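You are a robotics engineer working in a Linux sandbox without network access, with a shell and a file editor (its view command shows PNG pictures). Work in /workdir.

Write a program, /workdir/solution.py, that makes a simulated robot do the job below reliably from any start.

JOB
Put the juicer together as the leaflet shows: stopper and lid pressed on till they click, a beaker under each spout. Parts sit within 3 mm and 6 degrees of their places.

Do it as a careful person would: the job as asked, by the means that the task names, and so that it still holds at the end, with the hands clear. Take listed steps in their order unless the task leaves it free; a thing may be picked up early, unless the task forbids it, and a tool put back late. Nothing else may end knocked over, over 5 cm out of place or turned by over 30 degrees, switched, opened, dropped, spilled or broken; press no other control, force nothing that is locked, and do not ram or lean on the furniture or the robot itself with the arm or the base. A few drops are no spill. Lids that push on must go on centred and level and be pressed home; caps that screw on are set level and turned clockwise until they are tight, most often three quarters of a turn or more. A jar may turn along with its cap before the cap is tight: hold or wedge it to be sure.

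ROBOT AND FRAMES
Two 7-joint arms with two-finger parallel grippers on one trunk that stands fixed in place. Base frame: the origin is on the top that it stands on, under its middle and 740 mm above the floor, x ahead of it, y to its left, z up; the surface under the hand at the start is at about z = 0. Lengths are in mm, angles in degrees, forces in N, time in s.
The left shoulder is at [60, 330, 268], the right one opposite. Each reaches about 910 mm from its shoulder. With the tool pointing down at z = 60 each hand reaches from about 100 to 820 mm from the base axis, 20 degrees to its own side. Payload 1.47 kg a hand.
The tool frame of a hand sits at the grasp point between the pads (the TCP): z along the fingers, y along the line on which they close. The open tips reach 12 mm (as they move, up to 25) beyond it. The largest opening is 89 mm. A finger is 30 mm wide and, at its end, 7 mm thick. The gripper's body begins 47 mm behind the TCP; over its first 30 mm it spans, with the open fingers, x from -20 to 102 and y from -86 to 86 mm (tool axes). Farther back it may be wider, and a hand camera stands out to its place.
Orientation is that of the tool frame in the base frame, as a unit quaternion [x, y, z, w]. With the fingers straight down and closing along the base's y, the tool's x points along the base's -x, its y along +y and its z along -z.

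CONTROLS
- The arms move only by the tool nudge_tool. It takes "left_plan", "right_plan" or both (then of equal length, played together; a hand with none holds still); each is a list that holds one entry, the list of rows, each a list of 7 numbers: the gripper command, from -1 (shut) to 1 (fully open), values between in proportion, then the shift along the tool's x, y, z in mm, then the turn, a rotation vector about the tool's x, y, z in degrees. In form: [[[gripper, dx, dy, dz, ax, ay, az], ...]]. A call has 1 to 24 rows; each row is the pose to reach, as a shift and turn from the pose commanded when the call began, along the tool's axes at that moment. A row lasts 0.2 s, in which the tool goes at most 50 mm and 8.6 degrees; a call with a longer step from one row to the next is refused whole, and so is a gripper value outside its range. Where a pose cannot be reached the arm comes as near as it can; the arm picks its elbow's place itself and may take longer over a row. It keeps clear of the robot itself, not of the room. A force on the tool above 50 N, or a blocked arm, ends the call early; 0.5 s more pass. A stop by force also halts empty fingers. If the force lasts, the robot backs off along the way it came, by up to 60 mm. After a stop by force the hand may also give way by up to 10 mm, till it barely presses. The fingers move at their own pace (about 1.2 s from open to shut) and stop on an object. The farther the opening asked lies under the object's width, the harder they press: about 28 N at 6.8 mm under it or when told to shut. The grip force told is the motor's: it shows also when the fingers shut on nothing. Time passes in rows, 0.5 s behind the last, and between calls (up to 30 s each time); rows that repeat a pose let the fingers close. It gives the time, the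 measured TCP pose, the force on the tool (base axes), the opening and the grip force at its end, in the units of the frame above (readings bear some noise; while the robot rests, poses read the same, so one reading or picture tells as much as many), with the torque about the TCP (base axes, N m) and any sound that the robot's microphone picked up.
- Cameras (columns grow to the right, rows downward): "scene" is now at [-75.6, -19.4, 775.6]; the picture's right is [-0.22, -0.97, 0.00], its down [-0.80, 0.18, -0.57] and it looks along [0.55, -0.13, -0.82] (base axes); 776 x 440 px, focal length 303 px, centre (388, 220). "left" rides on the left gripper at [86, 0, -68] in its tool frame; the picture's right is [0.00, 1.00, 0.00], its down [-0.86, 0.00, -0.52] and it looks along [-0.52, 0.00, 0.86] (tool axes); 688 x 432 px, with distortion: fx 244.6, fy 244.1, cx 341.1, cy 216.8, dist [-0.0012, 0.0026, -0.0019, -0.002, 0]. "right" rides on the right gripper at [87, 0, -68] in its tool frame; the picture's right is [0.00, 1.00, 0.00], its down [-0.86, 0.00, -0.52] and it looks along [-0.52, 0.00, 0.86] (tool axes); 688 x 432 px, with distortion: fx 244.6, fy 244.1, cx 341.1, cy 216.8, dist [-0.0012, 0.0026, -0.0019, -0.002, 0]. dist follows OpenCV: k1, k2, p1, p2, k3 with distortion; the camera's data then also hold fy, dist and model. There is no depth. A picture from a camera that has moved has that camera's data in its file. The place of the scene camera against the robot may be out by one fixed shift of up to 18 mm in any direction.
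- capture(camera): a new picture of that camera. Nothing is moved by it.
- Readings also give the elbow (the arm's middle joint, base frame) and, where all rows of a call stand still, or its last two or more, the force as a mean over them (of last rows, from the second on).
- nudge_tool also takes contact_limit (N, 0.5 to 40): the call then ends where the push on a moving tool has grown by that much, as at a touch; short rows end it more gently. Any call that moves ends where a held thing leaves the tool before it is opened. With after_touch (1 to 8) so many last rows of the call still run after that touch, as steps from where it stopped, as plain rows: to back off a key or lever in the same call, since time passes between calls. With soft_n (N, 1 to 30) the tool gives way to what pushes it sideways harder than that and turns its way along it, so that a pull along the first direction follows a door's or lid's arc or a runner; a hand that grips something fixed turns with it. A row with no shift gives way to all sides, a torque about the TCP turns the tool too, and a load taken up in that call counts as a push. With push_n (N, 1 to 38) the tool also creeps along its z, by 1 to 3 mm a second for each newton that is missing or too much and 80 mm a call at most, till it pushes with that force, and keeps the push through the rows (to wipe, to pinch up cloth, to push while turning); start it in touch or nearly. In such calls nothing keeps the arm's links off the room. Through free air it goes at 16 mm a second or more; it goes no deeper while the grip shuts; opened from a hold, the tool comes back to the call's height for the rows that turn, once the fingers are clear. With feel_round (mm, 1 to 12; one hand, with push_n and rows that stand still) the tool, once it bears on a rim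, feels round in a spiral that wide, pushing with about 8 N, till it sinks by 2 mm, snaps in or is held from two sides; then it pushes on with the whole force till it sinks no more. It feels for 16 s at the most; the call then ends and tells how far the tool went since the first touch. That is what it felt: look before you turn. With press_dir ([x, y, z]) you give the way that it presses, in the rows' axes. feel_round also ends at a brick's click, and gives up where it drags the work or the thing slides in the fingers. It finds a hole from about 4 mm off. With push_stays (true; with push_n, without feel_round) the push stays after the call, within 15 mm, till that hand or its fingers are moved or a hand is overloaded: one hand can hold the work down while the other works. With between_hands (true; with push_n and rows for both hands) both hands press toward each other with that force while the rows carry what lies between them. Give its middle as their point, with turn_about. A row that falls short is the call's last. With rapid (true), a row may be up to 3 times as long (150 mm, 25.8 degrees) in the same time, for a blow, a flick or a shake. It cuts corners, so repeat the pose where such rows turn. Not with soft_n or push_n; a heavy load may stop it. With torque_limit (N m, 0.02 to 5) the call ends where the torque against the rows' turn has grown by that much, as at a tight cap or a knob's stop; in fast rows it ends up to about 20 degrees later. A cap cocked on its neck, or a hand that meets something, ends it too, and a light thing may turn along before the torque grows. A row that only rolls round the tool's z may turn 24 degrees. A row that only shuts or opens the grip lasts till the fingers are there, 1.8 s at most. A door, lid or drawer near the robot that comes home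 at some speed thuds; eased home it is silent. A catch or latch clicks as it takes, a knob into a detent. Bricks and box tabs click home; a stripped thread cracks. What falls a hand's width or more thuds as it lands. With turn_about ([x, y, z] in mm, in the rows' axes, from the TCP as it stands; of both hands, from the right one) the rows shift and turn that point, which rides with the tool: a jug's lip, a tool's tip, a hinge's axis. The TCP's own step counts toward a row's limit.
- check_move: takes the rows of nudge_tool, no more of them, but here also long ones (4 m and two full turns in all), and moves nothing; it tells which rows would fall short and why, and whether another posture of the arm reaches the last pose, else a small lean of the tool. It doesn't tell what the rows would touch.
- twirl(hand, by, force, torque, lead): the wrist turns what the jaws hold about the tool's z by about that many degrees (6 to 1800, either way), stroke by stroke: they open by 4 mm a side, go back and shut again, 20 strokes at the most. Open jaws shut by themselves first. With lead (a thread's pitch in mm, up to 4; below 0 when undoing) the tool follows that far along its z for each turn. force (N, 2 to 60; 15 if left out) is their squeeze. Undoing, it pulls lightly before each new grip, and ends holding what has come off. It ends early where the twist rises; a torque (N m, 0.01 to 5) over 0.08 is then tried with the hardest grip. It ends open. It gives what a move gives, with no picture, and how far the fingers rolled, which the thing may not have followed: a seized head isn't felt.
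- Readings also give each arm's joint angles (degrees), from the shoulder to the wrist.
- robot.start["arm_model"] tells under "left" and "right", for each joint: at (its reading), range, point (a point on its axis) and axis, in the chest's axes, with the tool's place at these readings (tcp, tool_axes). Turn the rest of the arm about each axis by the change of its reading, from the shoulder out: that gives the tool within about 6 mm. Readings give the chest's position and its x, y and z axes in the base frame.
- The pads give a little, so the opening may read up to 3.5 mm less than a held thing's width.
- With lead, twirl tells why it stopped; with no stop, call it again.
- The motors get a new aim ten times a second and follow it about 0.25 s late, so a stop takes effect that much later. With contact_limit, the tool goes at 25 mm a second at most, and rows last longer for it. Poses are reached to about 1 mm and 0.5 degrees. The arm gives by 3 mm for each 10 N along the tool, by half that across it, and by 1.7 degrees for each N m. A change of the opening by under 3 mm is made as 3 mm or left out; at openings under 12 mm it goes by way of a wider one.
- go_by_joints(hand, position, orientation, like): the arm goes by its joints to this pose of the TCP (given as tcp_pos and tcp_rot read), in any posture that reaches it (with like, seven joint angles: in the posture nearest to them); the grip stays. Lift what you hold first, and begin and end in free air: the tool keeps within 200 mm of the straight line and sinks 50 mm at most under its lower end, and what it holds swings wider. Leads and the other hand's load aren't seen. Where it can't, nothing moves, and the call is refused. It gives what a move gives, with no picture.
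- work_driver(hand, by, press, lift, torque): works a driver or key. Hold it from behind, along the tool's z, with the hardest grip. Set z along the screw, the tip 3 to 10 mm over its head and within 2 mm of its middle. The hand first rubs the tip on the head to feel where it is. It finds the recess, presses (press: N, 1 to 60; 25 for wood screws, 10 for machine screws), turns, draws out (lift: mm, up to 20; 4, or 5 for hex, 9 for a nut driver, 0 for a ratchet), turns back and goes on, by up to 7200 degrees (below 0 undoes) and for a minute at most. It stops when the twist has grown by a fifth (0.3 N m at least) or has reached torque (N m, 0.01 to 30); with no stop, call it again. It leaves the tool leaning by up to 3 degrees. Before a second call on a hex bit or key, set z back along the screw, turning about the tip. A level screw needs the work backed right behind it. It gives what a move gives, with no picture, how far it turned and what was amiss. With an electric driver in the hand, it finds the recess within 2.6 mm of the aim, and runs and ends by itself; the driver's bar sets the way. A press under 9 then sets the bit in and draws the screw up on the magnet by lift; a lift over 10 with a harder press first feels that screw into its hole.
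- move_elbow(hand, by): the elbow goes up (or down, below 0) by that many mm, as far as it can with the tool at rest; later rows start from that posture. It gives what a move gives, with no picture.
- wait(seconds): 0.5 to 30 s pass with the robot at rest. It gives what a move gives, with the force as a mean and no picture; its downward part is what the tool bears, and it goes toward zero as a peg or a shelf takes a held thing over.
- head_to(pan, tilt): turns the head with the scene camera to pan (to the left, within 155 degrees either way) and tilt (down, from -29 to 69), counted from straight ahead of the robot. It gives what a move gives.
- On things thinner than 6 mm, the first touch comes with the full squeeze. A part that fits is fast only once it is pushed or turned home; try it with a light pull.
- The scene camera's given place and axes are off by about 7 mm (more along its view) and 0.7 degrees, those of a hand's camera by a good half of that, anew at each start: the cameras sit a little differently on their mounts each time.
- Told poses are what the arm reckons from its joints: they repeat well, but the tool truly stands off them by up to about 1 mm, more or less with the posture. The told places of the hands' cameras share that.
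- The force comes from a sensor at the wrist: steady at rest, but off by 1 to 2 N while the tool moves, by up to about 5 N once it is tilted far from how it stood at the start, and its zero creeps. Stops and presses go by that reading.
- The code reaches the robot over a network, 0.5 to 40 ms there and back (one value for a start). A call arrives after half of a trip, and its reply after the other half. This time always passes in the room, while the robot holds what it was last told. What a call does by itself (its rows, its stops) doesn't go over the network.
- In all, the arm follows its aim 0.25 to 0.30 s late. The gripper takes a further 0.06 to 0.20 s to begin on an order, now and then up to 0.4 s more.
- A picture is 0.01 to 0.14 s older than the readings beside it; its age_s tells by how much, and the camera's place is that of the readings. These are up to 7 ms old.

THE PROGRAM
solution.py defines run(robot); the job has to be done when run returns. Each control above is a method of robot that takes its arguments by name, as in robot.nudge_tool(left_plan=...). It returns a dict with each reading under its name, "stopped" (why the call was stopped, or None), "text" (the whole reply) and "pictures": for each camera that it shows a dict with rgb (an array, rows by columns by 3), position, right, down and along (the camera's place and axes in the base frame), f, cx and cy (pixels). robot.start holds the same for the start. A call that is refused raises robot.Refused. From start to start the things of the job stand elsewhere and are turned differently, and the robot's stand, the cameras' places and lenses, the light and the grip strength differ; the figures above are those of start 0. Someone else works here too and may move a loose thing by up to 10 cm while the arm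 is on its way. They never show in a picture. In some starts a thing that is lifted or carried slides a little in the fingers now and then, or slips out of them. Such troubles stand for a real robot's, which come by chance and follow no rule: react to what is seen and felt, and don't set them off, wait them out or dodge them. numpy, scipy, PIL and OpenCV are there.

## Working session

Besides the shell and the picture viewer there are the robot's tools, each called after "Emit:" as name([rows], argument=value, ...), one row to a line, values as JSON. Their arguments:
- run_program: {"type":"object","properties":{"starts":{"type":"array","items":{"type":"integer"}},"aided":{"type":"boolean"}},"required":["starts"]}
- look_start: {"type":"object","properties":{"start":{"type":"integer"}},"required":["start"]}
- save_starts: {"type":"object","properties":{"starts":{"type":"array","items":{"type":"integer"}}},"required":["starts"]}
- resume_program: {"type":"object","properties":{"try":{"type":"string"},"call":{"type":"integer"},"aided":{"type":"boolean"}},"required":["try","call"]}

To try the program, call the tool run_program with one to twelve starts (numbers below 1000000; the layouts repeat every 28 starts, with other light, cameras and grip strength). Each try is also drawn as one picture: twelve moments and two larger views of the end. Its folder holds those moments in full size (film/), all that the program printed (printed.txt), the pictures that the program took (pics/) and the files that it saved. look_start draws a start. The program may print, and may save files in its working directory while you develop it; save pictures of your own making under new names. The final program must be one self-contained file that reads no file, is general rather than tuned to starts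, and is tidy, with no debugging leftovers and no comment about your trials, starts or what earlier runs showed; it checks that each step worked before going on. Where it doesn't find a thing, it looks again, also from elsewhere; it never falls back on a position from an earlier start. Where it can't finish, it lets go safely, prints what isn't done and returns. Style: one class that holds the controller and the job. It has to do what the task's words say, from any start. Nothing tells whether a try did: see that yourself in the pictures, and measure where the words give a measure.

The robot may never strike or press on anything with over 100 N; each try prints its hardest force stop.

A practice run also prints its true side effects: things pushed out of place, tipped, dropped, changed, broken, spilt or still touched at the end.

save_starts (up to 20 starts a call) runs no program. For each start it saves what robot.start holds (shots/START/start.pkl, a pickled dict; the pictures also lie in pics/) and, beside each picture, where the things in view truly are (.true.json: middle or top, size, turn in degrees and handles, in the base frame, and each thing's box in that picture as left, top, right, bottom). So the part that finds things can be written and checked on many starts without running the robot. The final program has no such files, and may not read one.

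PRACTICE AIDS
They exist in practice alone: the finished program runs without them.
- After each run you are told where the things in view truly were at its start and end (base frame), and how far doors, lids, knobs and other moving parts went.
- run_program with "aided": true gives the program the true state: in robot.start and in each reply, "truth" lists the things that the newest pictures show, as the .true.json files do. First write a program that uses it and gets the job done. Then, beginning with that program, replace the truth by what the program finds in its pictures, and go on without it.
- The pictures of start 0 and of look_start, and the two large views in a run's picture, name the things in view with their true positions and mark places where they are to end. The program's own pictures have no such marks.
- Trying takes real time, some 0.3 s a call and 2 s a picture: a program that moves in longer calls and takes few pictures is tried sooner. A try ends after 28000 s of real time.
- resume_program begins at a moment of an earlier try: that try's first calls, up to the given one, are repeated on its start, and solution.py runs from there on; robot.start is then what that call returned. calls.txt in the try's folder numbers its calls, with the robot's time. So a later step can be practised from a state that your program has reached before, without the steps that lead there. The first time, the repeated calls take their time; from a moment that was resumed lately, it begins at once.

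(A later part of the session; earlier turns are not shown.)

```bash
cd /workdir && sed -n 1,560p src/d_job.py
```

```text
# ---------------------------------------------------------------- the job

def tightness(room, least, ample):
    """A cost for little room."""
    return 10 * np.maximum(1 - room / ample, 0) ** 2 + UNFIT * (room < least)


def apart(one, other):
    """The level distance between the middles of two things."""
    return norm((middle(one.kind, one.pose) - middle(other.kind, other.pose))[:2])


def overlap(one, other):
    """Whether two things on the table are too near each other for both to be there."""
    return apart(one, other) < 0.8 * (MARKS[one.kind][1] + MARKS[other.kind][1])


def stands_free(thing, others):
    """Whether a thing that was spotted stands in none of some others. The stopper may stand in its holder."""
    points = carry(thing.pose, part_points(thing.kind))
    return not any(distance(points, other.kind, other.pose).min() < -8
                   or (other.kind in GRIPS and on_table(other.kind, other.pose) and overlap(thing, other))
                   for other in others if other.kind != 'holder')


def period(part):
    """The steps in which a part may be turned about its axis when it is set down. Any will do after a fall."""
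    return PERIOD.get(part.kind, 15) if part.grip is GRIPS[part.kind] else 15


def doubt(part):
    return STANDING if on_table(part.kind, part.pose) else SEATED


def seat(goal):
    return goal.support.pose @ pose(goal.offset)


def parting(goal):
    """Where a part is when the fingers let it go at a goal."""
    return raised(seat(goal), goal.drop)


def table_goal(frame, drop=0):
    """A stop on the table, on the way to a part's place."""
    return Record(support=body(frame, KNOWN), offset=(0, 0, 0), rise=PICK_RISE, drop=drop, final=False)


def assembled(base, before):
    """The juicer on a base at some pose, as it will stand before a kind of part is put in."""
    built = {'base': body(base, KNOWN, 'base')}
    for kind, support, offset, _ in STEPS[:[step[0] for step in STEPS].index(before)]:
        built[kind] = body(built[support].pose @ pose(offset), KNOWN, kind)
    return list(built.values())


def choose(candidates, wanted, least):
    """The best fitting candidates that are wanted and do not stand in one another."""
    chosen = []
    for thing in sorted(candidates, key=lambda thing: -thing.fit):
        if (thing.fit > least and [other.kind for other in chosen].count(thing.kind) < wanted.count(thing.kind)
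                and not any(overlap(thing, other) for other in chosen)):
            chosen.append(thing)
    return chosen


def best_grasp(part, taking, setting):
    """The least cost of taking a part and setting it down with one grasp, and which hand and grasp that is."""
    setting = setting.reshape(len(HANDS), -1, len(HEADINGS))
    setting = np.min([np.roll(setting, turn // 15, -1) for turn in range(0, 360, period(part))], 0)
    cost = taking + setting.reshape(taking.shape)
    side, index = np.unravel_index(cost.argmin(), cost.shape)
    return Record(cost=cost.min(), hand=list(HANDS)[side], grip=part.grip, index=index)


class JuicerJob:
    """Drives the robot and keeps what is known about the parts. A step that fails raises RuntimeError."""

    def __init__(self, robot):
        self.robot = robot
        self.reading = robot.start
        self.arms = {hand: read_arm(robot.start, hand) for hand in HANDS}
        self.aim = {hand: self.tool(hand) for hand in HANDS}
        self.opening = dict.fromkeys(HANDS, WIDE)
        self.hand = 'right'                     # the hand that moved last
        self.parked = set()
        self.trail = []                         # poses by which that hand came into a tight place
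        self.barred = {hand: [] for hand in HANDS}      # poses at which something has gone wrong
        self.mounts = {hand: body(pose(), MOUNT) for hand in HANDS}
        self.table = {}                         # the table's colour in each camera
        self.tours = 0
        self.fixtures = [body(upright(), KNOWN, 'post')]
        self.fixtures += [body(arm.foot, KNOWN, 'column') for arm in self.arms.values()]
        self.heights = None                     # how high things may stand on the table
        self.room = None                        # the distance from all of them that are no parts
        self.walls = np.full(2, np.inf)         # the x of the wall ahead and the y of that to the left
        self.leaflets = []
        self.base = None
        self.loose = []                         # parts that are not yet in their places
        self.placed = {}                        # those that are, by their step
        self.part = self.goal = None            # what is being worked on
        self.held = None
        self.slack = 0                          # by how much the usual distances are cut, where nothing else will do
        self.first_seen = {}                    # where a thing stood before it was pushed aside
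        self.handled = False                    # whether a part was moved since this was last cleared

    # ------------------------------------------------------------ readings and plain moves

    def call(self, control, **arguments):
        self.reading = getattr(self.robot, control)(**arguments)
        sound = str(self.reading.get('heard'))
        if self.part and self.part.kind in SNAP_TRAVEL and ('snap' in sound or 'click' in sound):
            self.part.clicked = True
        D.call(self, control, arguments)  #D
        return self.reading

    def tool(self, hand):
        return pose(self.reading[hand + '_tcp_pos'],
                    Rotation.from_quat(self.reading[hand + '_tcp_rot']).as_rotvec(degrees=True))

    def joints(self, hand):
        return np.array(self.reading[hand + '_joint angles'], float)

    def gap(self, hand):
        return self.reading[hand + '_finger_gap']

    def force(self, hand):
        return np.array(self.reading[hand + '_contact_force'])

    def nudge(self, hand, moves, **limits):
        rows = [[2 * self.opening[hand] / WIDE - 1, *map(float, move)] for move in moves]
        return self.call('nudge_tool', **{hand + '_plan': [rows]}, **limits)

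    def grip(self, hand, opening):
        if opening != self.opening[hand]:
            self.opening[hand] = opening
            self.nudge(hand, np.zeros((1, 6)))

    def glide(self, hand, target, step=25, touch=None):
        """Goes straight to a pose, in rows of some mm. Gives False if a touch or anything else kept it from there."""
        while True:
            move = twist(inverse(self.aim[hand]) @ target)
            count = int(np.ceil(max(norm(move[:3]) / step, norm(move[3:]) / 5, 1)))
            moves = np.outer(np.arange(1, min(count, 24) + 1) / count, move)
            if self.nudge(hand, moves, **({'contact_limit': touch} if touch else {}))['stopped']:
                self.aim[hand] = self.tool(hand)
                return False
            self.aim[hand] = self.aim[hand] @ pose(moves[-1, :3], moves[-1, 3:])
            D.landed(self, hand)  #D
            if norm((self.tool(hand) - self.aim[hand])[:2, 3]) > 4 and norm(self.force(hand)) < 5:
                self.aim[hand] = self.tool(hand)
                return False
            if count <= 24:
                return True

    def feel_along(self, hand, targets, step=5, touch=6):
        """Goes through some poses till something is touched, and remembers the way back."""
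        for target in targets:
            self.trail.append(self.aim[hand])
            if not self.glide(hand, target, step, touch):
                return False
        return True

    def back_out(self):
        while self.trail:
            self.glide(self.hand, self.trail.pop(), 12)

    def leave(self, hand, tool, way):
        """Goes from a grip to where the hand hovers. Gives whether it got there."""
        self.trail.clear()
        return all(self.glide(hand, pose(way[i]) @ tool, *pace) for i, *pace in ((1, 6), (3, 5, 12), (5, 25)))

    def swing(self, hand, target, joints):
        """Goes to a pose by the joints."""
        self.call('go_by_joints', hand=hand, position=target[:3, 3].tolist(), like=joints.tolist(),
                  orientation=Rotation.from_matrix(target[:3, :3]).as_quat().tolist())
        self.aim[hand] = target
        D.landed(self, hand, joints)  #D
        if self.reading['stopped'] or norm(self.tool(hand)[:3, 3] - target[:3, 3]) > 5:
            self.aim[hand] = self.tool(hand)
            raise RuntimeError(f'the {hand} arm did not get there: {self.reading["stopped"]}')

    # ------------------------------------------------------------ room and routes

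    def things(self):
        """All that stands about and is known by its shape."""
        things = [self.base, *self.placed.values(), *self.loose, *self.leaflets]
        return without(things, None, self.held and self.held.part)

    def holders(self):
        return [thing for thing in self.loose if thing.kind == 'holder']

    def clutter_distance(self, points):
        if self.room is None:
            return points[..., 2] - CLUTTER_TOP + 50
        cells = (points - [GROUND[0].start, GROUND[1].start, 0]) / 10
        return ndimage.map_coordinates(self.room, np.moveaxis(cells, -1, 0), order=1, mode='nearest')

    def wall_distance(self, points):
        return np.minimum(self.walls[0] - points[..., 0], self.walls[1] - points[..., 1])

    def clearances(self, points, radii, things, ample):
        """For each of several clouds of points or spheres: how far it keeps from each of the things near by."""
        far = ample + np.max(radii)
        low, high = points.min((0, 1)) - far, points.max((0, 1)) + far
        for thing in things:
            outside = carry(thing.pose, part_points(thing.kind))
            if (low < outside.max(0)).all() and (outside.min(0) < high).all():
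                yield (distance(points, thing.kind, thing.pose, far) - radii).min(1)

    def crowding(self, points, radii, things, least, ample):
        """A cost for how near each comes to things and clutter."""
        return (2 * tightness((self.clutter_distance(points) - radii).min(1), -8, 32)
                + sum(tightness(room, least, ample) for room in self.clearances(points, radii, things, ample)))

    def hemming(self, hand, points, radii):
        """The same for the table, the walls and the robot itself, from which the arm keeps its own distances."""
        own, other, far = self.arms[hand], self.arms[OTHER[hand]], 75 + np.max(radii)
        rooms = [points[..., 2] - 2, self.wall_distance(points) - 4, norm(points - own.points[1]) - 106]
        rooms += [distance(points, kind, frame, far) - kept
                  for kind, frame, kept in (('post', pose(), 6), ('column', own.foot, 8), ('column', other.foot, 20))]
        low, high = points.min((0, 1)) - far, points.max((0, 1)) + far
        rooms += [norm(points - centre) - radius - 50 for centre, radius in zip(other.waiting, LINK_RADII)
                  if (low - radius < centre).all() and (centre < high + radius).all()]
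        return tightness((np.min(rooms, 0) - radii).min(1), 0, 20)

    def rate(self, hand, paths, shell, things, margin=0):
        """The cost of each of several short paths of the tool, with points that ride on it."""
        arm, count, ends = self.arms[hand], len(paths), paths[:, [0, -1]]
        joints, miss = solve(arm, ends.reshape(-1, 4, 4))
        cost = strain(arm, joints, miss).reshape(count, 2).sum(1)
        joints = joints.reshape(count, 2, 7)
        cost += UNFIT * (abs(joints[:, 0] - joints[:, 1]).max(1) > 70)
        for tool in self.barred[hand]:
            unlike = abs((ends - tool) * (60, 60, 60, 1)).max((2, 3)).min(1)
            cost += 15 * (unlike < 25) + 4 * (unlike < 125)
        fit = cost < UNFIT
        if fit.any():
            spheres, radii = link_spheres(arm, joints[fit].reshape(-1, 7)), LINK_RADII + margin
            cost[fit] += (self.crowding(spheres[:, SWINGING], radii[SWINGING], things, 6, 30)
                          + self.hemming(hand, spheres[:, LOWER_ARM], radii[LOWER_ARM])).reshape(-1, 2).max(1)
        for some in in_lots(np.flatnonzero(cost < UNFIT), 24):
            points = carry(paths[some], shell).reshape(len(some), -1, 3)
            cost[some] += self.crowding(points, margin, things, 1, 12)
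            cost[some] += self.hemming(hand, points + (0, 0, margin), margin)
        return cost

    def either_hand(self, paths, shell, things, margin=0):
        """The same for both hands; the one at work is preferred."""
        return np.array([self.rate(hand, paths, shell, things, margin) + 3 * (hand != self.hand) for hand in HANDS])

    def leg(self, hand, start, end, shell):
        """A stretch that is straight in the joints: its postures and poses, the room at each, and its cost."""
        arm, length = self.arms[hand], norm((end - start) * JOINT_LEVERS)
        joints = np.linspace(start, end, int(length / 12) + 2)
        tools, spheres, rooms = forward(arm, joints)[0], link_spheres(arm, joints), []
        for points, radii in ((carry(tools, shell), 0), (spheres[:, SWINGING], LINK_RADII[SWINGING])):
            bounds = np.minimum(self.clutter_distance(points) + 12, self.wall_distance(points))
            rooms += [(bounds - radii).min(1), (points[..., 2] - radii).min(1) / 2.5,
                      *self.clearances(points, radii, self.things(), 60)]
        hemming = sum(np.minimum(self.hemming(hand, *cloud), 30)
                      for cloud in ((carry(tools, shell), 0), (spheres[:, LOWER_ARM], LINK_RADII[LOWER_ARM])))
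        blocked = any(room.min() < min(3, room[0] - 1, room[-1] - 1) for room in rooms)
        room = np.min(rooms, 0)
        cost = (tightness(room, -np.inf, 60) + hemming + 0.3).mean() * length / 100
        return Record(joints=joints, tools=tools, room=room, cost=np.inf if blocked else cost)

    def plan_route(self, hand, target):
        """The legs of a roomy way to a pose: up and away from the start, across, and in to the target."""
        arm, shell = self.arms[hand], hand_points(self.gap(hand), spacing=25)
        if self.held and self.held.hand == hand:
            shell = np.vstack([shell, carry(self.held.place, part_points(self.held.part.kind))])
        start, (end,) = self.joints(hand), solve(arm, target[None])[0]
        outs = [self.leg(hand, start, via, shell) for via in [start, *postures_round(arm, self.tool(hand))]]
        ins = [self.leg(hand, via, end, shell) for via in [end, *postures_round(arm, target)]]

        def promise(pair):
            first, last = pair
            return (first.cost + last.cost + 0.003 * norm((last.joints[0] - first.joints[-1]) * JOINT_LEVERS)
                    + tightness(np.array([first.room[-1], last.room[0]]), 3, 60).sum())

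        best, least = None, np.inf
        for number, (first, last) in enumerate(sorted(product(outs, ins), key=promise)):
            if first.cost + last.cost < least - 1 and (number < 25 or not best):
                across = self.leg(hand, first.joints[-1], last.joints[0], shell)
< truncated lines 287-293 >
...s = [leg for leg in best if leg is best[1] or np.ptp(leg.joints, axis=0).any()]
        legs[-1].tools[-1] = target
        return legs

    def follow(self, hand, leg):
        """Goes along a leg: by the joints if it is roomy and the arm agrees, else feeling its way."""
        last, done = len(leg.joints) - 1, 0
        if leg.room.min() > ROOMY:
            with suppress(self.robot.Refused):
                for stop in np.linspace(0, last, int(np.ptp(leg.joints[:, 0]) // 65) + 2).astype(int)[1:]:
                    self.swing(hand, leg.tools[stop], leg.joints[stop])
                    done = stop
        for tool in leg.tools[last:done:-4][::-1]:
            D.log('feeling', tool[:3, 3], leg.room.min().round(1))  #D
            self.glide(hand, tool, 5, touch=8)
            if self.reading['stopped'] or norm(self.tool(hand)[:3, 3] - tool[:3, 3]) > 12:
                raise RuntimeError(f'the {hand} hand is held up on its way')

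    def route(self, hand, target):
        """Takes a hand through free air to a pose."""
        self.hand = hand
        self.parked.discard(hand)
        self.trail.clear()
        self.barred[hand].append(target)
        for leg in self.plan_route(hand, target):
            self.follow(hand, leg)
        self.barred[hand].pop()

    def park(self, hand):
        if hand not in self.parked:
            self.route(hand, self.arms[hand].parking)
            self.parked.add(hand)

    def travel(self, hand, target, opening):
        """Takes a hand to a pose and an opening, with the other arm out of the way."""
        self.park(OTHER[hand])
        self.grip(hand, min(opening, self.opening[hand]))
        self.route(hand, target)
        self.grip(hand, opening)

    # ------------------------------------------------------------ looking

    def look(self, hand):
        reply = self.robot.capture(camera=hand)
        picture = develop(reply['pictures'][hand], hand, self.tool(hand), self.gap(hand), self.mounts[hand])
        if hand in self.table:
            picture.colours = colour_maps(picture.image, self.table[hand])
        D.look(self, picture, reply)  #D
        return picture

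    def view(self, hand, tool):
        """A picture from a pose, in a list; none if the hand cannot get there."""
        try:
            self.travel(hand, tool, WIDE)
        except RuntimeError as trouble:
            print(f'A view is left out: {trouble}')
            return []
        return [self.look(hand)]

    def tour(self):
        """Pictures of the whole table from both hands, each time from other places."""
        pictures, shift = [], self.tours % 3
        self.tours += 1
        for hand, side in HANDS.items():
            own = []
            for x, y, heading in SURVEY:
                own += self.view(hand, tool_pose((x - 40 * shift, side * (y - 45 * shift), 400), side * heading))
            if hand not in self.table:
                set_true(own)
                self.table[hand] = table_colour(own)
                for picture in own:
                    picture.colours = colour_maps(picture.image, self.table[hand])
            pictures += own
        return pictures

    def survey(self):
        """Finds all parts that are still wanted, trues the cameras on them and maps what else stands about."""
        pictures = self.tour()
        wanted = [step[0] for step in STEPS if step not in self.placed] + ['base'] * (not self.placed)
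        fixed = [self.base, *self.placed.values()] if self.placed else []
        candidates = [size_up(pictures, kind, x, y, fixed) for kind in dict.fromkeys(wanted)
                      for x, y in spot(pictures, kind, (-60, 740, -1150, 800), 2 + 2 * wanted.count(kind))]
        candidates = [thing for thing in candidates if stands_free(thing, fixed + self.fixtures)]
        clear = choose(candidates, wanted, 0.55)
        settle(clear, clear + fixed, True)
        for thing in without(candidates, *clear):
            settle([thing], fixed, False)
        clear = choose(candidates, wanted, 0.55)
        for kind in dict.fromkeys(wanted):
            if [thing.kind for thing in clear].count(kind) < wanted.count(kind):
                candidates += self.fallen(pictures, kind, clear + fixed)
        found = choose(candidates, wanted, 0.38)
        for thing in found:
            thing.views = []
        self.loose = [thing for thing in found if thing.kind != 'base']
        self.base = next((thing for thing in found + fixed if thing.kind == 'base'), None)
        self.leaflets = find_leaflets(pictures)
        if self.base:
            self.loose += self.holder_near(pictures)
        self.map_clutter(pictures)
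        D.surveyed(self, candidates)  #D

    def holder_near(self, pictures):
        """The stopper's holder, in a list, if it stands near the place of a beaker."""
        candidates = [size_up_holder(pictures, place, self.things()) for x, y in beaker_places(self.base.pose)[:, :2, 3]
                      for place in spot(pictures, 'holder', (x - 140, x + 140, y - 140, y + 140), 3)
                      if all(distance(np.array([(*place, 8)]), thing.kind, thing.pose) > 8 for thing in self.things())]
        D.recognised(self, Record(kind='holder'), candidates)  #D
        return choose(candidates, ['holder'], 0.6)

    def map_clutter(self, pictures):
        self.heights = np.full(np.mgrid[GROUND].shape[1:], float(CLUTTER_TOP))
        for picture in pictures:
            carve(self.heights, picture)
        self.walls = [np.mgrid[GROUND[axis]][(self.heights == 0).sum(1 - axis) >= 10].max(initial=least) + 5
                      for axis, least in enumerate((500, 850))]
        self.heights[footprints(self.things() + self.fixtures, 20)] = 0
        self.room = clutter_room(self.heights)

    def views_of(self, thing, count):
        """Pictures of where a thing is thought to be, from well above it and from headings far apart."""
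        centre, headings = middle(thing.kind, thing.pose), np.tile(HEADINGS, 2)
        heights = np.repeat([max(centre[2] + 150, 250), 360], len(HEADINGS))
        views = upright(*centre[:2], heights) @ tool_pose((0, 0, 0), headings) @ upright(x=50)
        cost = self.either_hand(views[:, None], hand_points(WIDE), self.things()) + heights / 40
        points, others = carry(thing.pose, part_points(thing.kind)), without(self.things(), thing)
        for number, eye in enumerate(carry(views, CAMERA)[:, 0]):
            cost[:, number] += 30 * np.mean(screened(points, eye, others))
        pictures = []
        while len(pictures) < count and cost.min() < UNFIT:
            side, best = np.unravel_index(cost.argmin(), cost.shape)
            cost += 30 * np.maximum(1 - abs(wrap(headings - headings[best])) / 120, 0)
            cost[1 - side] += 5
            pictures += self.view(list(HANDS)[side], views[best])
        return pictures

    def track(self, picture, thing, spread, roam):
        """Fits a thing anew within some mm of where it was. Gives whether it is there; None if it cannot be seen."""
        before, others = thing.pose, self.things() + ([self.held.part] if self.held else [])
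        stand(thing, before, spread)
        put(thing, best_shift([picture], thing, others, roam)[0])
        turn_by_tab([picture], thing)
        if thing.kind == 'cage' and not has_fallen(thing):
            yaws, fit = turn_fits(picture, thing, others)
            stand(thing, thing.pose @ upright(yaw=wrap(yaws[fit.argmax()], 180)), spread)
        refine([(picture, thing)], others)
        (fit,), weight = agreement(picture, thing, others, thing.pose[None])
        D.tracked(self, picture, thing, before, fit, weight)  #D
        alone = thing is not self.base and on_table(thing.kind, before)
        if fit < (0.3 if alone else SHOWS) or weight < (90 if thing is self.base else 30):
            put(thing, before)
            return None if weight < (300 if thing is self.base else 30) else False
        return True

    def see_juicer(self, picture):
        """Measures the juicer as a whole, which may have been moved. Gives whether it shows."""
        base, before = self.base, self.base.pose
        seen = self.track(picture, base, BUILT if base.riders else KNOWN, 3)
        if seen is False:
            seen = hunt([picture], base, self.things(), before, MOVED, pose()) > SHOWS + 0.1
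            D.log('juicer hunted', seen, twist(inverse(before) @ base.pose))  #D
            if not seen:
                put(base, before)
        return seen

    def learn_held(self, part, hand, place, pinch):
        """Measures a part that was just gripped, and keeps how it looks in the fingers."""
        picture, others, seen = self.look(hand), without(self.things(), part), body(pose(), GRIPPED, part.kind)
        believe(seen, picture.tool @ place, GRIPPED, pinch)
        turn_by_tab([picture], seen)
        blur = 1.5 if part.kind == 'pusher' else 1      # its edges are rounded
        refine([(picture, seen)], others, (3 * blur, 2 * blur, 1.5 * blur))
        seen.edges = edges_as_seen(picture, seen, others, 2.5 * blur)
        self.held = Record(part=part, hand=hand, place=inverse(picture.tool) @ seen.pose, pinch=pinch, seen=seen)
        D.held(self, picture, picture.tool @ place, 'first', fit_of([picture], seen, others))  #D

    def see_held(self, picture):
        """Measures how the held part sits in the fingers, which may have changed."""
        held, seen, expected = self.held, self.held.seen, picture.tool @ self.held.place
        believe(seen, expected, GRIPPED, held.pinch)
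        refine([(picture, seen)])
        best, best_fit = seen.pose, fit_of([picture], seen, [])
        D.held(self, picture, expected, 'steady', best_fit)  #D
        for spread in (SLID, SWUNG):
            if best_fit < 0.7:
                fit = hunt([picture], seen, [], expected, spread, held.pinch)
                D.held(self, picture, expected, 'SLID' if fit > best_fit + 0.06 else 'slid', fit)  #D
                if fit > best_fit + 0.06:
                    best, best_fit = seen.pose, fit
        put(held.part, best)
        held.place = inverse(picture.tool) @ best

    def fallen(self, pictures, kind, others, hints=()):
        """Candidates for a part that has fallen over, at some places or wherever one may be, or askew on its seat."""
        candidates = []
        if self.heights is not None and kind in LYING:
            places = [place for place in strays(pictures, kind, self.heights, others + self.fixtures)
                      if self.wall_distance(place) > MARKS[kind][1]]
            candidates += [size_up_lying(pictures, kind, place, others) for place in [*hints, *places[:4]]]
            candidates = [thing for thing in candidates if stands_free(thing, others + self.fixtures)]
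        if self.part and self.part.kind == kind and not on_table(kind, seat(self.goal)):
            frame = seat(self.goal)
            frame = frame @ upright(yaw=(yaw_of(self.part.pose) - yaw_of(frame)) * (PERIOD.get(kind) != 360))
            thing = body(frame, SEATED, kind)
            thing.fit = hunt(pictures, thing, others, frame, ASKEW, level_axes(frame, middle(kind, frame)))
            if middle(kind, thing.pose)[2] > middle(kind, frame)[2] - 3:
                candidates.append(thing)
        return candidates

    def recognise(self, pictures, part, least):
        """Looks for a part round where it was, standing or fallen. Gives whether it shows."""
        (x, y, _), others = middle(part.kind, part.pose), without(self.things(), part)
        candidates = [size_up(pictures, part.kind, *place, others)
                      for place in [(x, y), *spot(pictures, part.kind, (x - 250, x + 250, y - 250, y + 250), 4)]]
        candidates = [thing for thing in candidates if stands_free(thing, others + self.fixtures)]
        for thing in candidates:
            settle([thing], others, False)
        hints = [thing.pose[:2, 3] for thing in choose(candidates, [part.kind], 0.3)]
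        if hints or len(pictures) > 1:
            candidates += self.fallen(pictures, part.kind, others, hints)
        D.recognised(self, part, candidates)  #D
        found = choose(candidates, [part.kind], least)
        if found:
            put(part, found[0].pose)
        return bool(found)

    def find_again(self, part, picture=None):
        """Finds a part that is not where it was: in the picture at hand, from above, or on the whole table."""
        if not (picture and self.recognise([picture], part, 0.55)):
            if not self.recognise(self.views_of(part, 3), part, SHOWS):
                self.survey()

    # ------------------------------------------------------------ choosing a grasp

    def rate_ways(self, hand, part, frames, places, pinches, rise, opening):
        """For a part at some poses and sitting so in the tool: costs, and the best ways with and without it."""
        grip, others = part.grip, without(self.things(), part)
        shell, tools = hand_points(opening, tip_reach(grip.width)), frames @ inverse(places)
        stacked = not on_table(part.kind, frames[0])
        margin = 3 * (opening == grip.leave and not stacked) - self.slack
        ways = ways_out(tools, frames @ pinches, grip.depth, rise)[:1 if stacked else 2 if len(grip.radii) > 1 else 4]

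        def rubbing(chosen, paths):
            points = carry(inverse(frames[chosen, None]) @ paths, shell)
            return tightness(distance(points, part.kind, pose(), 5).min((1, 2), initial=5), 1 - 2 * self.slack, 5)

        still = self.rate(hand, tools[:, None], shell, others, margin)
        still[still < UNFIT] += rubbing(still < UNFIT, tools[still < UNFIT, None])
        loaded, empty = np.tile(still + UNFIT, (2, len(ways), 1))
        for number, way in enumerate(ways):
            chosen = (still < UNFIT) & (np.maximum(loaded.min(0), empty.min(0)) > still + 3 + number)
            if chosen.any():
                paths = pose(way[chosen]) @ tools[chosen, None]
                cost = self.rate(hand, paths, shell, others, margin) + number
                empty[number, chosen] = cost + rubbing(chosen, paths)
                if not stacked:
                    shifts = pose(np.hstack(np.linspace(way[chosen, :-1], way[chosen, 1:], 4)[1:]))
                    load = carry(shifts @ frames[chosen, None], part_points(part.kind)).reshape(len(cost), -1, 3)
                    cost += np.minimum(self.crowding(load, 0, others + self.fixtures, -1, 10), 60)
                    cost += sum(UNFIT * (room < -3) for room in self.clearances(load, 0, self.base.riders, 10))
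                loaded[number, chosen] = cost
        each = np.arange(len(tools))
        return np.maximum(loaded.min(0), empty.min(0)), ways[loaded.argmin(0), each], ways[empty.argmin(0), each]

    def grasp_costs(self, part, frame, rise, opening):
        """The cost of each of a part's grasps at a pose, by hand."""
        options = grasps(part)
        frames = np.tile(frame, (len(options.tools), 1, 1))
```

```bash
cd /workdir && sed -n 560,830p src/d_job.py
```

```text
        frames = np.tile(frame, (len(options.tools), 1, 1))
        return np.array([self.rate_ways(hand, part, frames, inverse(options.tools), options.pinches, rise, opening)[0]
                         for hand in HANDS]) + options.costs

    def setting_costs(self, part, goal):
        return self.grasp_costs(part, parting(goal), goal.rise, part.grip.leave)

    def taking_costs(self, part, frame):
        cost = self.grasp_costs(part, frame, self.pick_rise(part.kind, frame), part.grip.come)
        return cost + [[2 * (hand != self.hand)] for hand in HANDS]

    def pick_rise(self, kind, frame):
        return PICK_RISE if on_table(kind, frame) else self.goal.rise

    def free_spots(self, part, near, count=5, spacing=70):
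        """Stops on the bare table, the roomiest and nearest to a place first."""
        grid = np.mgrid[160:560:20, -700:500:20, 20:21].reshape(3, -1).T.astype(float)
        room = np.min([distance(grid, thing.kind, thing.pose, 200)
                       for thing in without(self.things(), part) + self.fixtures] + [self.clutter_distance(grid)], 0)
        room -= norm(part_points(part.kind)[:, :2]).max()
        merit = np.where(room > 12, np.minimum(room, 70) - 0.2 * norm(grid[:, :2] - near), -np.inf)
        spots = []
        while len(spots) < count and np.isfinite(merit.max()):
            spots.append(grid[merit.argmax(), :2])
            merit[norm(grid[:, :2] - spots[-1]) < spacing] = -np.inf
        yaws = range(0, PERIOD.get(part.kind, 90), 90)
        return [table_goal(upright(*place, 0, yaw)) for place in spots for yaw in yaws]

    def plan_rescue(self, part, goal):
        """The grasp that stands up a part that has fallen over, or lays it where that can be done; and its goal."""
        rest, setting = next(lying_poses(part.kind)), {}
        standing = [stop for stop in self.free_spots(part, MIDDLE, 8, 120) if yaw_of(seat(stop)) == 0]
        lying = [table_goal(seat(stop) @ upright(yaw=yaw) @ rest, LAID_DOWN.get(part.kind, 0))
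                 for stop in standing for yaw in range(0, 360, 45)]

        def choices(frame, ends):
            """The best grasp from a pose to each of some ends, the cheapest first."""
            options = []
            for part.grip in FALLEN_GRIPS[part.kind]:
                taking = self.taking_costs(part, frame)
                for end in ends if taking.min() < UNFIT else ():
                    key = id(part.grip), id(end)
                    if key not in setting:
                        setting[key] = self.setting_costs(part, end) + 10 * end.final
                    options.append((best_grasp(part, taking, setting[key]), end))
            return sorted(options + [(Record(cost=np.inf), None)], key=lambda option: option[0].cost)

        best = choices(part.pose, [goal] + standing)[0]
        D.log('rescue', part.kind, 'direct', best[0].cost)  #D
        for grasp, stop in choices(part.pose, lying) if best[0].cost > 45 else ():
            if grasp.cost + 10 < min(best[0].cost, UNFIT):
                grasp.cost = max(grasp.cost, choices(seat(stop), [goal] + standing)[0][0].cost) + 10
                best = min(best, (grasp, stop), key=lambda option: option[0].cost)
        D.log('  ->', best[0].cost, best[1] and (best[0].hand, best[0].grip.at, twist(seat(best[1]))))  #D
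        return best

    def plan(self, part, goal):
        """The grasp that brings a part to its goal, or to a stop from where that can be done; and which of them."""
        part.grip = GRIPS[part.kind]
        taking, setting = self.taking_costs(part, part.pose), self.setting_costs(part, goal)
        D.log('plan', part.kind, 'taking', taking.min(1), 'setting', setting.min(1))  #D
        if part.kind == 'beaker' and goal.final and setting.min() > 12:
            starts = [(push.cost + 10, stop, self.setting_costs(part, stop)) for push, stop in self.push_starts(part)]
            D.log('  push starts', [(round(c), round(s.min())) for c, _, s in starts])  #D
            _, goal, setting = min([(0, goal, setting)] + starts, key=lambda entry: entry[0] + entry[2].min())
        best, enough = best_grasp(part, taking, setting), taking.min() + setting.min() + 30
        for stop in self.free_spots(part, MIDDLE) if max(taking.min(), setting.min()) < UNFIT else ():
            if best.cost < enough:
                break
            there = self.setting_costs(part, stop)
            first = best_grasp(part, taking, there)
            first.cost = max(first.cost, best_grasp(part, there, setting).cost) + 15
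            D.log('  stop', seat(stop)[:2, 3], first.cost)  #D
            if first.cost < best.cost:
                best, goal = first, stop
        D.log('  ->', best.hand, round(best.cost, 1), 'lean', grasps(part).leans[best.index], goal.final)  #D
        return best, goal

    def best_push(self, kind, starts, ends, tools, others, margin=0):
        """The cheapest of some pushes, each given by a thing's poses before and after and the tool's pose after."""
        opening = PUSHES[kind].opening
        shell, back = hand_points(opening), (starts - ends)[:, :3, 3]
        back *= 1 + 14 / norm(back)[:, None]
        paths = pose(np.stack([0 * back, back / 2, back, back + (0, 0, 40), back + (0, 0, 80)], 1)) @ tools[:, None]
        cost = self.either_hand(paths, shell, others, margin) + norm(back) / 20
        for frames, poses, least in ((ends, paths[:, :1], -4), (starts, paths[:, 2:], 4)):
            points = carry(inverse(frames[:, None]) @ poses, shell)
            cost += UNFIT * (distance(points, kind, pose(), 10).min((1, 2)) < least)
        swept = carry(np.linspace(starts, ends, 4, axis=1), part_points(kind)).reshape(len(tools), -1, 3)
        cost += self.crowding(swept, 0, others + self.fixtures, 0, 8)
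        side, best = np.unravel_index(cost.argmin(), cost.shape)
        return Record(cost=cost.min(), hand=list(HANDS)[side], path=paths[best], opening=opening, end=ends[best])

    def plan_push(self, part, place):
        """The way to push a beaker from a place to its goal. The fingers centre it if it stands a little aside."""
        way = (seat(self.goal)[:3, 3] - place)[:2]
        turns = np.array([turn for turn in range(-45, 46, 15) if norm(way) * abs(np.sin(np.radians(turn))) < 2.5])
        options = pushes('beaker', seat(self.goal), np.degrees(np.arctan2(way[1], way[0])) + turns, norm(way) + 0.1)
        return self.best_push('beaker', *options, without(self.things(), part))

    def plan_shove(self, holder):
        """The way to push the stopper's holder off the beakers' places with the shut fingers; None if it is off."""
        beakers = carry(beaker_places(self.base.pose), circle(26, 8, count=72)).reshape(-1, 3)
        if distance(beakers, 'holder', holder.pose).min() > 3:
            return None
        options, origin = [], self.first_seen.setdefault('holder', holder.pose[:3, 3])
        for start in holder.pose @ upright(yaw=np.arange(0, 360, 90)):
            clear = [end for end in start @ upright(x=np.arange(SHOVE - 4, 0, -2))
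                     if distance(beakers, 'holder', end).min() > 4 and norm(end[:3, 3] - origin) < SHOVE]
            for end in clear[-4:][:1]:
                for (heading, behind), lean in product(((0, 15), (90, 8), (180, 15), (270, 8)), range(-30, 31, 15)):
                    tool = tool_pose((-22.5 - behind, 0, 6 + abs(lean) / 4), heading, lean) @ upright(z=-tip_reach(0))
                    options.append((start, end, end @ tool))
        return options and self.best_push('holder', *np.swapaxes(options, 0, 1), without(self.things(), holder))

    def beaker_trouble(self, base):
        """With the base at some pose: the cost of pushing in the harder beaker, once the juicer is built."""
        others = assembled(base, 'beaker') + self.leaflets + self.holders()
        return max(self.best_push('beaker', *pushes('beaker', place, HEADINGS, 45), others, 2).cost
                   for place in beaker_places(base))

    def plan_shift(self):
        """The way to push the bare base to where both beakers can be brought in; None if that is not needed."""
        base, options, now = self.base, [], self.beaker_trouble(self.base.pose)
        for turn, length in product(range(0, 360, 10), (25, SHOVE)) if now > 18 else ():
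            end = base.pose @ upright(yaw=turn) @ upright(x=length, yaw=-turn)
            starts, ends, tools = pushes('base', end, [yaw_of(end) + turn], length)
            tools = end @ upright(y=RIB * (turn == 270)) @ inverse(end) @ tools
            push = self.best_push('base', starts, ends, tools, without(self.things(), base))
            if push.cost < UNFIT:
                options.append((push.cost / 3 + self.beaker_trouble(end), push))
        D.log('shift', round(now), [(round(c), (p.end - base.pose)[:2, 3]) for c, p in options])  #D
        cost, push = min(options, key=lambda option: option[0], default=(np.inf, None))
        return push if cost < min(now - 8, UNFIT) else None

    def push_starts(self, part):
        """The best few stops from which a beaker can be pushed to its goal, each with that push."""
        places = np.vstack([circle(length, 0, *seat(self.goal)[:2, 3], 24) for length in (25, 45, 70, 110)])
        room = np.min([distance(places + (0, 0, 50), thing.kind, thing.pose)
                       for thing in without(self.things(), part) + self.fixtures], 0)
        starts = [(self.plan_push(part, place), table_goal(pose(place))) for place in places[room > 36]]
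        return sorted((start for start in starts if start[0].cost < UNFIT), key=lambda start: start[0].cost)[:8]

    # ------------------------------------------------------------ taking and setting down

    def fail(self, tool, trouble):
        """Ends a step, and keeps the hand at work from poses like this one where it can."""
        self.barred[self.hand].append(tool)
        raise RuntimeError(trouble)

    def holds(self):
        """Whether the part is still in the fingers, which are first given time to shut if they are under way."""
        hand, width = self.held.hand, self.held.part.grip.width
        if 0.6 * width < self.gap(hand) < width - 2:
            self.nudge(hand, np.zeros((5, 6)))
        return self.gap(hand) > 0.6 * width

    def check_hold(self):
        if not self.holds():
            raise RuntimeError(f'the {self.held.part.kind} slipped out of the fingers')

    def still_there(self, part, planned):
        """Looks at a part that the hand is coming for. If it is not where it was, backs out and finds it."""
        picture = self.look(self.hand)
        seen = self.track(picture, part, doubt(part), 6)
        moved = twist(inverse(planned) @ part.pose)
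        if seen is not False and norm(moved[:3]) < 8 and norm(moved[3:]) < 8:
            return True
        self.back_out()
        if not seen:
            self.find_again(part, picture)
        return False

    def take(self, part, hand, index):
        """Takes a part with a grasp. Gives False if it does not stand where the grasp was chosen."""
        grip, planned, options = part.grip, part.pose, grasps(part)
        grasp, pinch = options.tools[index], options.pinches[index]
        _, (way_out,), (way_in,) = self.rate_ways(hand, part, planned[None], inverse(grasp)[None], pinch[None],
                                                  self.pick_rise(part.kind, planned), grip.come)
        self.travel(hand, pose(way_in[5]) @ planned @ grasp, grip.come)
        for stage in ((5, 3), (3, 1, 0)):
            if not self.still_there(part, planned):
                return False
            if not self.feel_along(hand, pose(way_in[list(stage)]) @ part.pose @ grasp):
                self.fail(planned @ grasp, f'the fingers met something on their way to the {part.kind}')
        self.grip(hand, 0)
        if abs(self.gap(hand) - grip.width) > max(3.5, 0.1 * grip.width):
            self.grip(hand, min(max(grip.come, self.gap(hand) + 10), WIDE))
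            self.fail(planned @ grasp, f'the fingers did not close on the {part.kind}')
        self.learn_held(part, hand, inverse(grasp), pinch)
        part.pressed = False
        if not self.leave(hand, self.aim[hand], way_out):
            self.fail(planned @ grasp, f'the {part.kind} did not come away')
        return True

    def holding_at(self, goal, turn):
        """The tool's pose with the held part at a goal, turned so about its axis."""
        return parting(goal) @ upright(yaw=turn) @ inverse(self.held.place)

    def carry_over(self, goal):
        """Brings the held part over a goal. Gives its turn there, the way in and the way out."""
        hand, part = self.held.hand, self.held.part
        turns = np.arange(0, 360, period(part))
        places, pinches = (np.tile(frame, (len(turns), 1, 1)) for frame in (self.held.place, self.held.pinch))
        for self.slack in SLACKS:
            cost, ways_in, ways_back = self.rate_ways(hand, part, parting(goal) @ upright(yaw=turns), places,
                                                      pinches, goal.rise, part.grip.leave)
            best = cost.argmin()
            D.log('carry', part.kind, round(cost.min(), 1), 'turn', turns[best], ways_in[best, 3], ways_back[best, 3])  #D
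            if cost[best] < UNFIT:
                self.travel(hand, pose(ways_in[best, 5]) @ self.holding_at(goal, turns[best]), 0)
                return turns[best], ways_in[best], ways_back[best]
        raise RuntimeError(f'the {part.kind} cannot be set down there as it sits in the fingers')

    def line_up(self, goal):
        """Looks at the held part and its goal, and moves till the one hovers right over the other."""
        hand, chosen = self.held.hand, None
        for _ in range(8):
            picture = self.look(hand)
            self.check_hold()
            self.see_held(picture)
            if chosen:
                if goal.final and self.see_juicer(picture) and goal.support is not self.base:
                    self.track(picture, goal.support, RIDING, 1)
                target = pose(chosen[1][5]) @ self.holding_at(goal, chosen[0])
                change = twist(inverse(self.aim[hand]) @ target)
                if norm(change[:3]) < 15 and norm(change[3:]) < 8:
                    if self.glide(hand, target) and norm(change[:3]) < 4 and norm(change[3:]) < 2.5:
                        return chosen
                    continue
            chosen = self.carry_over(goal)
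        raise RuntimeError(f'the {self.held.part.kind} does not come to rest over its place')

    def lower(self, goal, home, way):
        """Lowers the held part along a way till it rests, and presses a stopper in. Gives whether it is home."""
        hand, part = self.held.hand, self.held.part
        proud = SNAP_TRAVEL.get(part.kind, 0) * goal.final
        if (self.feel_along(hand, pose([*way, (0, 0, proud + 6)]) @ home)
                and self.feel_along(hand, [home], 1.5, 4) and not goal.drop):
            self.feel_along(hand, [raised(home, -6)], 1.5, 4)
        self.check_hold()
        short = self.tool(hand)[:3, 3] - home[:3, 3]
        D.log('set', part.kind, 'short', short, self.reading[hand + '_contact_force'])  #D
        if norm(short[:2]) > 4 or not -4.5 < short[2] < proud + 5.5:
            return part.clicked
        if part.kind == 'stopper' and goal.final:
            self.press(hand, part, 30)
            return part.clicked or -5 < self.tool(hand)[2, 3] - home[2, 3] < 3
        return True

    def set_down(self, goal):
        """Brings the held part to a goal, feels it go home, and lets go."""
        hand, part = self.held.hand, self.held.part
        for aside in TRIES:
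            turn, way_in, way_out = self.line_up(goal)
            home = pose((*aside, 0)) @ self.holding_at(goal, turn)
            if self.lower(goal, home, way_in[[5, 3] if any(aside) else [3]]):
                break
            self.back_out()
        else:
            self.fail(home, f'the {part.kind} does not go into its place')
        self.grip(hand, part.grip.leave)
        self.held = None
        put(part, seat(goal) @ upright(yaw=turn))
        self.leave(hand, self.aim[hand], way_out)

    def press(self, hand, part, most):
        """Pushes down in small steps till a part clicks or the force has grown by so much, and eases off."""
        rest, start = self.force(hand)[2], self.aim[hand]
        for depth in np.arange(2, 40, 2):
            if part.clicked or self.force(hand)[2] - rest > most or self.tool(hand)[2, 3] < start[2, 3] - 12:
```

```bash
cd /workdir && sed -n 830,1090p src/d_job.py
```

```text
            if part.clicked or self.force(hand)[2] - rest > most or self.tool(hand)[2, 3] < start[2, 3] - 12:
                break
            self.glide(hand, raised(start, -depth))
            D.log('  press', self.tool(hand)[2, 3].round(1), round(self.force(hand)[2] - rest, 1))  #D
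        self.glide(hand, raised(start, self.tool(hand)[2, 3] - start[2, 3]), 6)

    def press_on(self, part):
        """Presses a part home with the finger tips, in its middle."""
        opening, top, headings = PRESSES[part.kind]
        tools = part.pose @ tool_pose((0, 0, top + tip_reach(opening)), headings)
        paths = raised(tools[:, None], np.linspace(3, 75, 4))
        cost = self.either_hand(paths, hand_points(opening), self.things())
        side, best = np.unravel_index(cost.argmin(), cost.shape)
        if cost.min() >= UNFIT:
            raise RuntimeError(f'no hand reaches the {part.kind} to press it')
        self.travel(list(HANDS)[side], paths[best, -1], opening)
        part.pressed = True
        if self.feel_along(self.hand, [raised(tools[best], 8)]):
            self.glide(self.hand, raised(tools[best], -5), 1.5, touch=4)
            D.log('press_on', round(self.tool(self.hand)[2, 3] - tools[best, 2, 3], 1))  #D
            self.press(self.hand, part, 36)
        self.back_out()

    def push(self, part, push):
        """Pushes a thing as planned. Gives False if it or the juicer does not stand where it was."""
        before, planned = self.base.pose, part.pose
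        self.travel(push.hand, push.path[-1], push.opening)
        self.see_juicer(self.look(push.hand))
        if norm(carry(self.base.pose @ inverse(before), push.end[None, :3, 3])[0] - push.end[:3, 3]) > 6:
            return False
        if not self.still_there(part, planned):
            return False
        put(self.base, before)
        way, how = (push.path[0] - push.path[2])[:3, 3], PUSHES[part.kind]
        done = (self.feel_along(push.hand, push.path[[4, 2]])
                and self.feel_along(push.hand, [pose(way * how.lag / norm(way)) @ push.path[0]], 3, how.force))
        put(part, push.end if done else planned)
        self.back_out()
        if not done and part is not self.base:
            self.fail(push.path[0], f'the hand met something while pushing the {part.kind}')
        return True

    def push_in(self, part, push):
        """Pushes a beaker most of the way, measures it, and pushes on in the same way by what is left."""
        way = (push.end - part.pose)[:3, 3]
        short = pose(-way * min(0.5, 12 / norm(way)))
        push.path[0], push.end = short @ push.path[0], short @ push.end
        if not (self.push(part, push) and self.measure(part, self.views_of(part, 2))):
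            return False
        left = (seat(self.goal) - part.pose)[:3, 3] * (1, 1, 0)
        if left @ way < norm(way) or norm((part.pose - push.end)[:2, 3]) > 6:
            return True
        push.path[0], push.end = pose(left) @ push.path[0], seat(self.goal)
        return self.push(part, push)

    def recover(self):
        """After a failed step: backs out, sets down what is still held, and finds the part again."""
        self.back_out()
        for stop in self.free_spots(self.held.part, self.tool(self.hand)[:2, 3]) if self.held else ():
            if self.held and self.holds():
                try:
                    self.set_down(stop)
                except RuntimeError:
                    self.back_out()
        if self.held:
            self.let_go()
        if any(part is self.part for part in self.loose):
            self.find_again(self.part)

    def let_go(self):
        """Opens the fingers where the hand is, after lowering what they hold till it stands on something."""
        hand, part = self.held.hand, self.held.part
        if self.holds():
            self.feel_along(hand, [raised(self.aim[hand], -self.aim[hand][2, 3])])
        self.grip(hand, min(self.gap(hand) + 14, WIDE))
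        frame = self.tool(hand) @ self.held.place
        self.held = None
        put(part, upright(*middle(part.kind, frame)[:2], 0, yaw_of(frame)))
        self.back_out()

    # ------------------------------------------------------------ the steps

    def begin(self, step):
        """Sets a step's goal, and its part: the loose one of that kind that is nearest."""
        kind, support, offset, rise = step
        while not (self.base and any(part.kind == kind for part in self.loose)):
            if self.tours >= 6:
                raise RuntimeError(f'the {kind if self.base else "base"} is not to be seen')
            self.survey()
        support = next(thing for thing in self.things() if thing.kind == support)
        self.goal = Record(support=support, offset=offset, rise=rise, drop=LET_DOWN.get(kind, 0), final=True)
        self.part = min((part for part in self.loose if part.kind == kind),
                        key=lambda part: norm(part.pose[:2, 3] - seat(self.goal)[:2, 3]))
        return self.part

    def is_home(self, part, limit):
        error = inverse(seat(self.goal)) @ part.pose
        turn = wrap(yaw_of(error)) * (PERIOD.get(part.kind) == 360)
        return norm(error[:2, 3]) < limit and abs(error[2, 3]) < limit and tilt_of(error) < 4 and abs(turn) < 5

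    def measure(self, part, pictures):
        """Measures how a part that was let go stands to the juicer. Gives whether the pictures show that."""
        standing, places = on_table(part.kind, part.pose), []
        for picture in pictures:
            if (self.see_juicer(picture) or not standing) and self.track(picture, part, doubt(part), 5):
                places.append(inverse(self.base.pose) @ part.pose)
        if places:
            places[-1][:3, 3] = np.mean([place[:3, 3] for place in places], 0)
            put(part, self.base.pose @ places[-1])
        D.measured(self, part, places)  #D
        return bool(places)

    def bring(self, part):
        """Brings a part to its goal or nearer to it. Gives whether it should now be there."""
        self.handled, left = True, (seat(self.goal) - part.pose)[:3, 3]
        near = part.kind == 'beaker' and norm(left) < 120 and tilt_of(part.pose) < 5
        if near:
            push = self.plan_push(part, part.pose[:3, 3])
            D.log('push', push.hand, round(push.cost, 1), left[:2])  #D
            if push.cost < UNFIT:
                return self.push_in(part, push)
        for self.slack in SLACKS[:2]:
            grasp, goal = (self.plan_rescue if has_fallen(part) else self.plan)(part, self.goal)
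            if grasp.cost < UNFIT:
                break
        else:
            raise RuntimeError(f'no hand can bring the {part.kind} to its place')
        part.grip = grasp.grip
        if not self.take(part, grasp.hand, grasp.index):
            return False
        if near and goal.final and norm(left) < 6:      # a small shift is truest from where the hand found it
            goal = table_goal(upright(*part.pose[:2, 3] + left[:2]))
        self.set_down(goal)
        if has_fallen(part):
            self.find_again(part)
            return False
        return goal.final or part.kind == 'beaker'

    def access(self, part, loose):
        """The least cost of taking a part in any way, if the loose things were these."""
        kept, self.loose, costs = self.loose, loose, []
        for part.grip in grips_for(part):
            costs.append(self.taking_costs(part, part.pose).min())
        self.loose = kept
        return min(costs)

    def built_in(self, part):
        """Whether the juicer, as it will stand when a part is wanted, leaves a hand much less room for it."""
        built = assembled(self.base.pose, part.kind)[1:]
        later = [thing for thing in self.loose if all(thing.kind != other.kind for other in built)] + built
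        return self.access(part, self.loose) < min(self.access(part, later) - 25, UNFIT)

    def put_aside(self, parts):
        """Takes the first of some parts to a free spot. Gives whether there was one."""
        for part in parts:
            for stop in self.free_spots(part, MIDDLE):
                D.log('put aside', part.kind)  #D
                self.part, self.goal = part, stop
                self.bring(part)
                return True
        return False

    def unblock(self, part):
        """Takes away a part that keeps the hands from another. Gives whether there was one."""
        others = [other for other in without(self.loose, part, *self.holders()) if apart(other, part) < 250]
        return self.access(part, self.loose) >= UNFIT and self.put_aside(
            other for other in others if self.access(part, without(self.loose, other)) < UNFIT)

    def make_room(self):
        """Moves the holder or the base if a beaker would have no room, or a part that the juicer would box in.

        Gives whether anything was to be moved.
        """
        for holder in self.holders():
            push = self.plan_shove(holder)
            if push and push.cost < UNFIT:
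                self.part, self.goal = holder, table_goal(push.end)
                self.push(holder, push)
                return True
        push = self.tours < 3 and self.plan_shift()
        if push:
            if self.push(self.base, push):
                self.survey()
            return True
        return self.put_aside(part for part in without(self.loose, self.part, *self.holders())
                              if apart(part, self.base) < 450 and self.built_in(part))

    def attempt(self, step, number):
        """One go at a step. Gives whether the part is then in its place."""
        part, self.slack = self.begin(step), 0
        if number < 6 and not self.placed and self.make_room():
            return False
        limit = min(0.1 * number, 1) + (1.5 if part.kind == 'beaker' else 3)
        if not part.clicked and (part.pressed or not self.is_home(part, limit)):
            if (number and self.unblock(part)) or not self.bring(part):
                return False
        if not (part.clicked or (part.kind != 'beaker' and self.measure(part, [self.look(self.hand)]))
                or self.measure(part, self.views_of(part, 2))):
            self.find_again(part)
            return False
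        for _ in range(2):
            if part.kind in SNAP_TRAVEL and not part.clicked and self.is_home(part, limit + 2):
                self.press_on(part)
        if not (part.clicked if part.kind in SNAP_TRAVEL else self.is_home(part, limit)):
            return False
        self.loose = without(self.loose, part)
        self.placed[step] = part
        if part.kind != 'beaker':
            put(part, upright(*seat(self.goal)[:3, 3], yaw_of(part.pose)))
            self.base.riders.append(part)
        return True

    def do_step(self, step):
        """Tries a step till it is done. Gives whether it is."""
        troubled = False
        for number in range(20):
            try:
                if troubled:
                    self.recover()
                troubled = False
                if self.attempt(step, number):
                    D.stage(self, step[0])  #D
                    return True
            except RuntimeError as trouble:
                print(f'{step[0]}: {trouble}')
                D.trouble(self, trouble)  #D
                troubled = True
        return False

    def check_beakers(self):
        """Looks at the beakers in turn, till one is still in its place after the other was last moved."""
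        for step in STEPS[-2:] * 3:
            self.loose.append(self.placed.pop(step))
            put(self.loose[-1], self.base.pose @ pose(step[2]))
            self.handled = False
            if not (self.do_step(step) and self.handled):
                break

    def run(self):
        """Does the steps in their order and leaves the hands clear."""
        if all(self.do_step(step) for step in STEPS):
            self.check_beakers()
        done = len(self.placed) == len(STEPS)
        print('The juicer is put together.' if done else
              'Not done: ' + ', '.join(step[0] for step in STEPS if step not in self.placed))
        try:
            self.back_out()
            if self.held:
                self.recover()
            for hand in (self.hand, OTHER[self.hand]):
                self.park(hand)
        except RuntimeError as trouble:
            print(f'The hands are not parked: {trouble}')


def run(robot):
    JuicerJob(robot).run()
```

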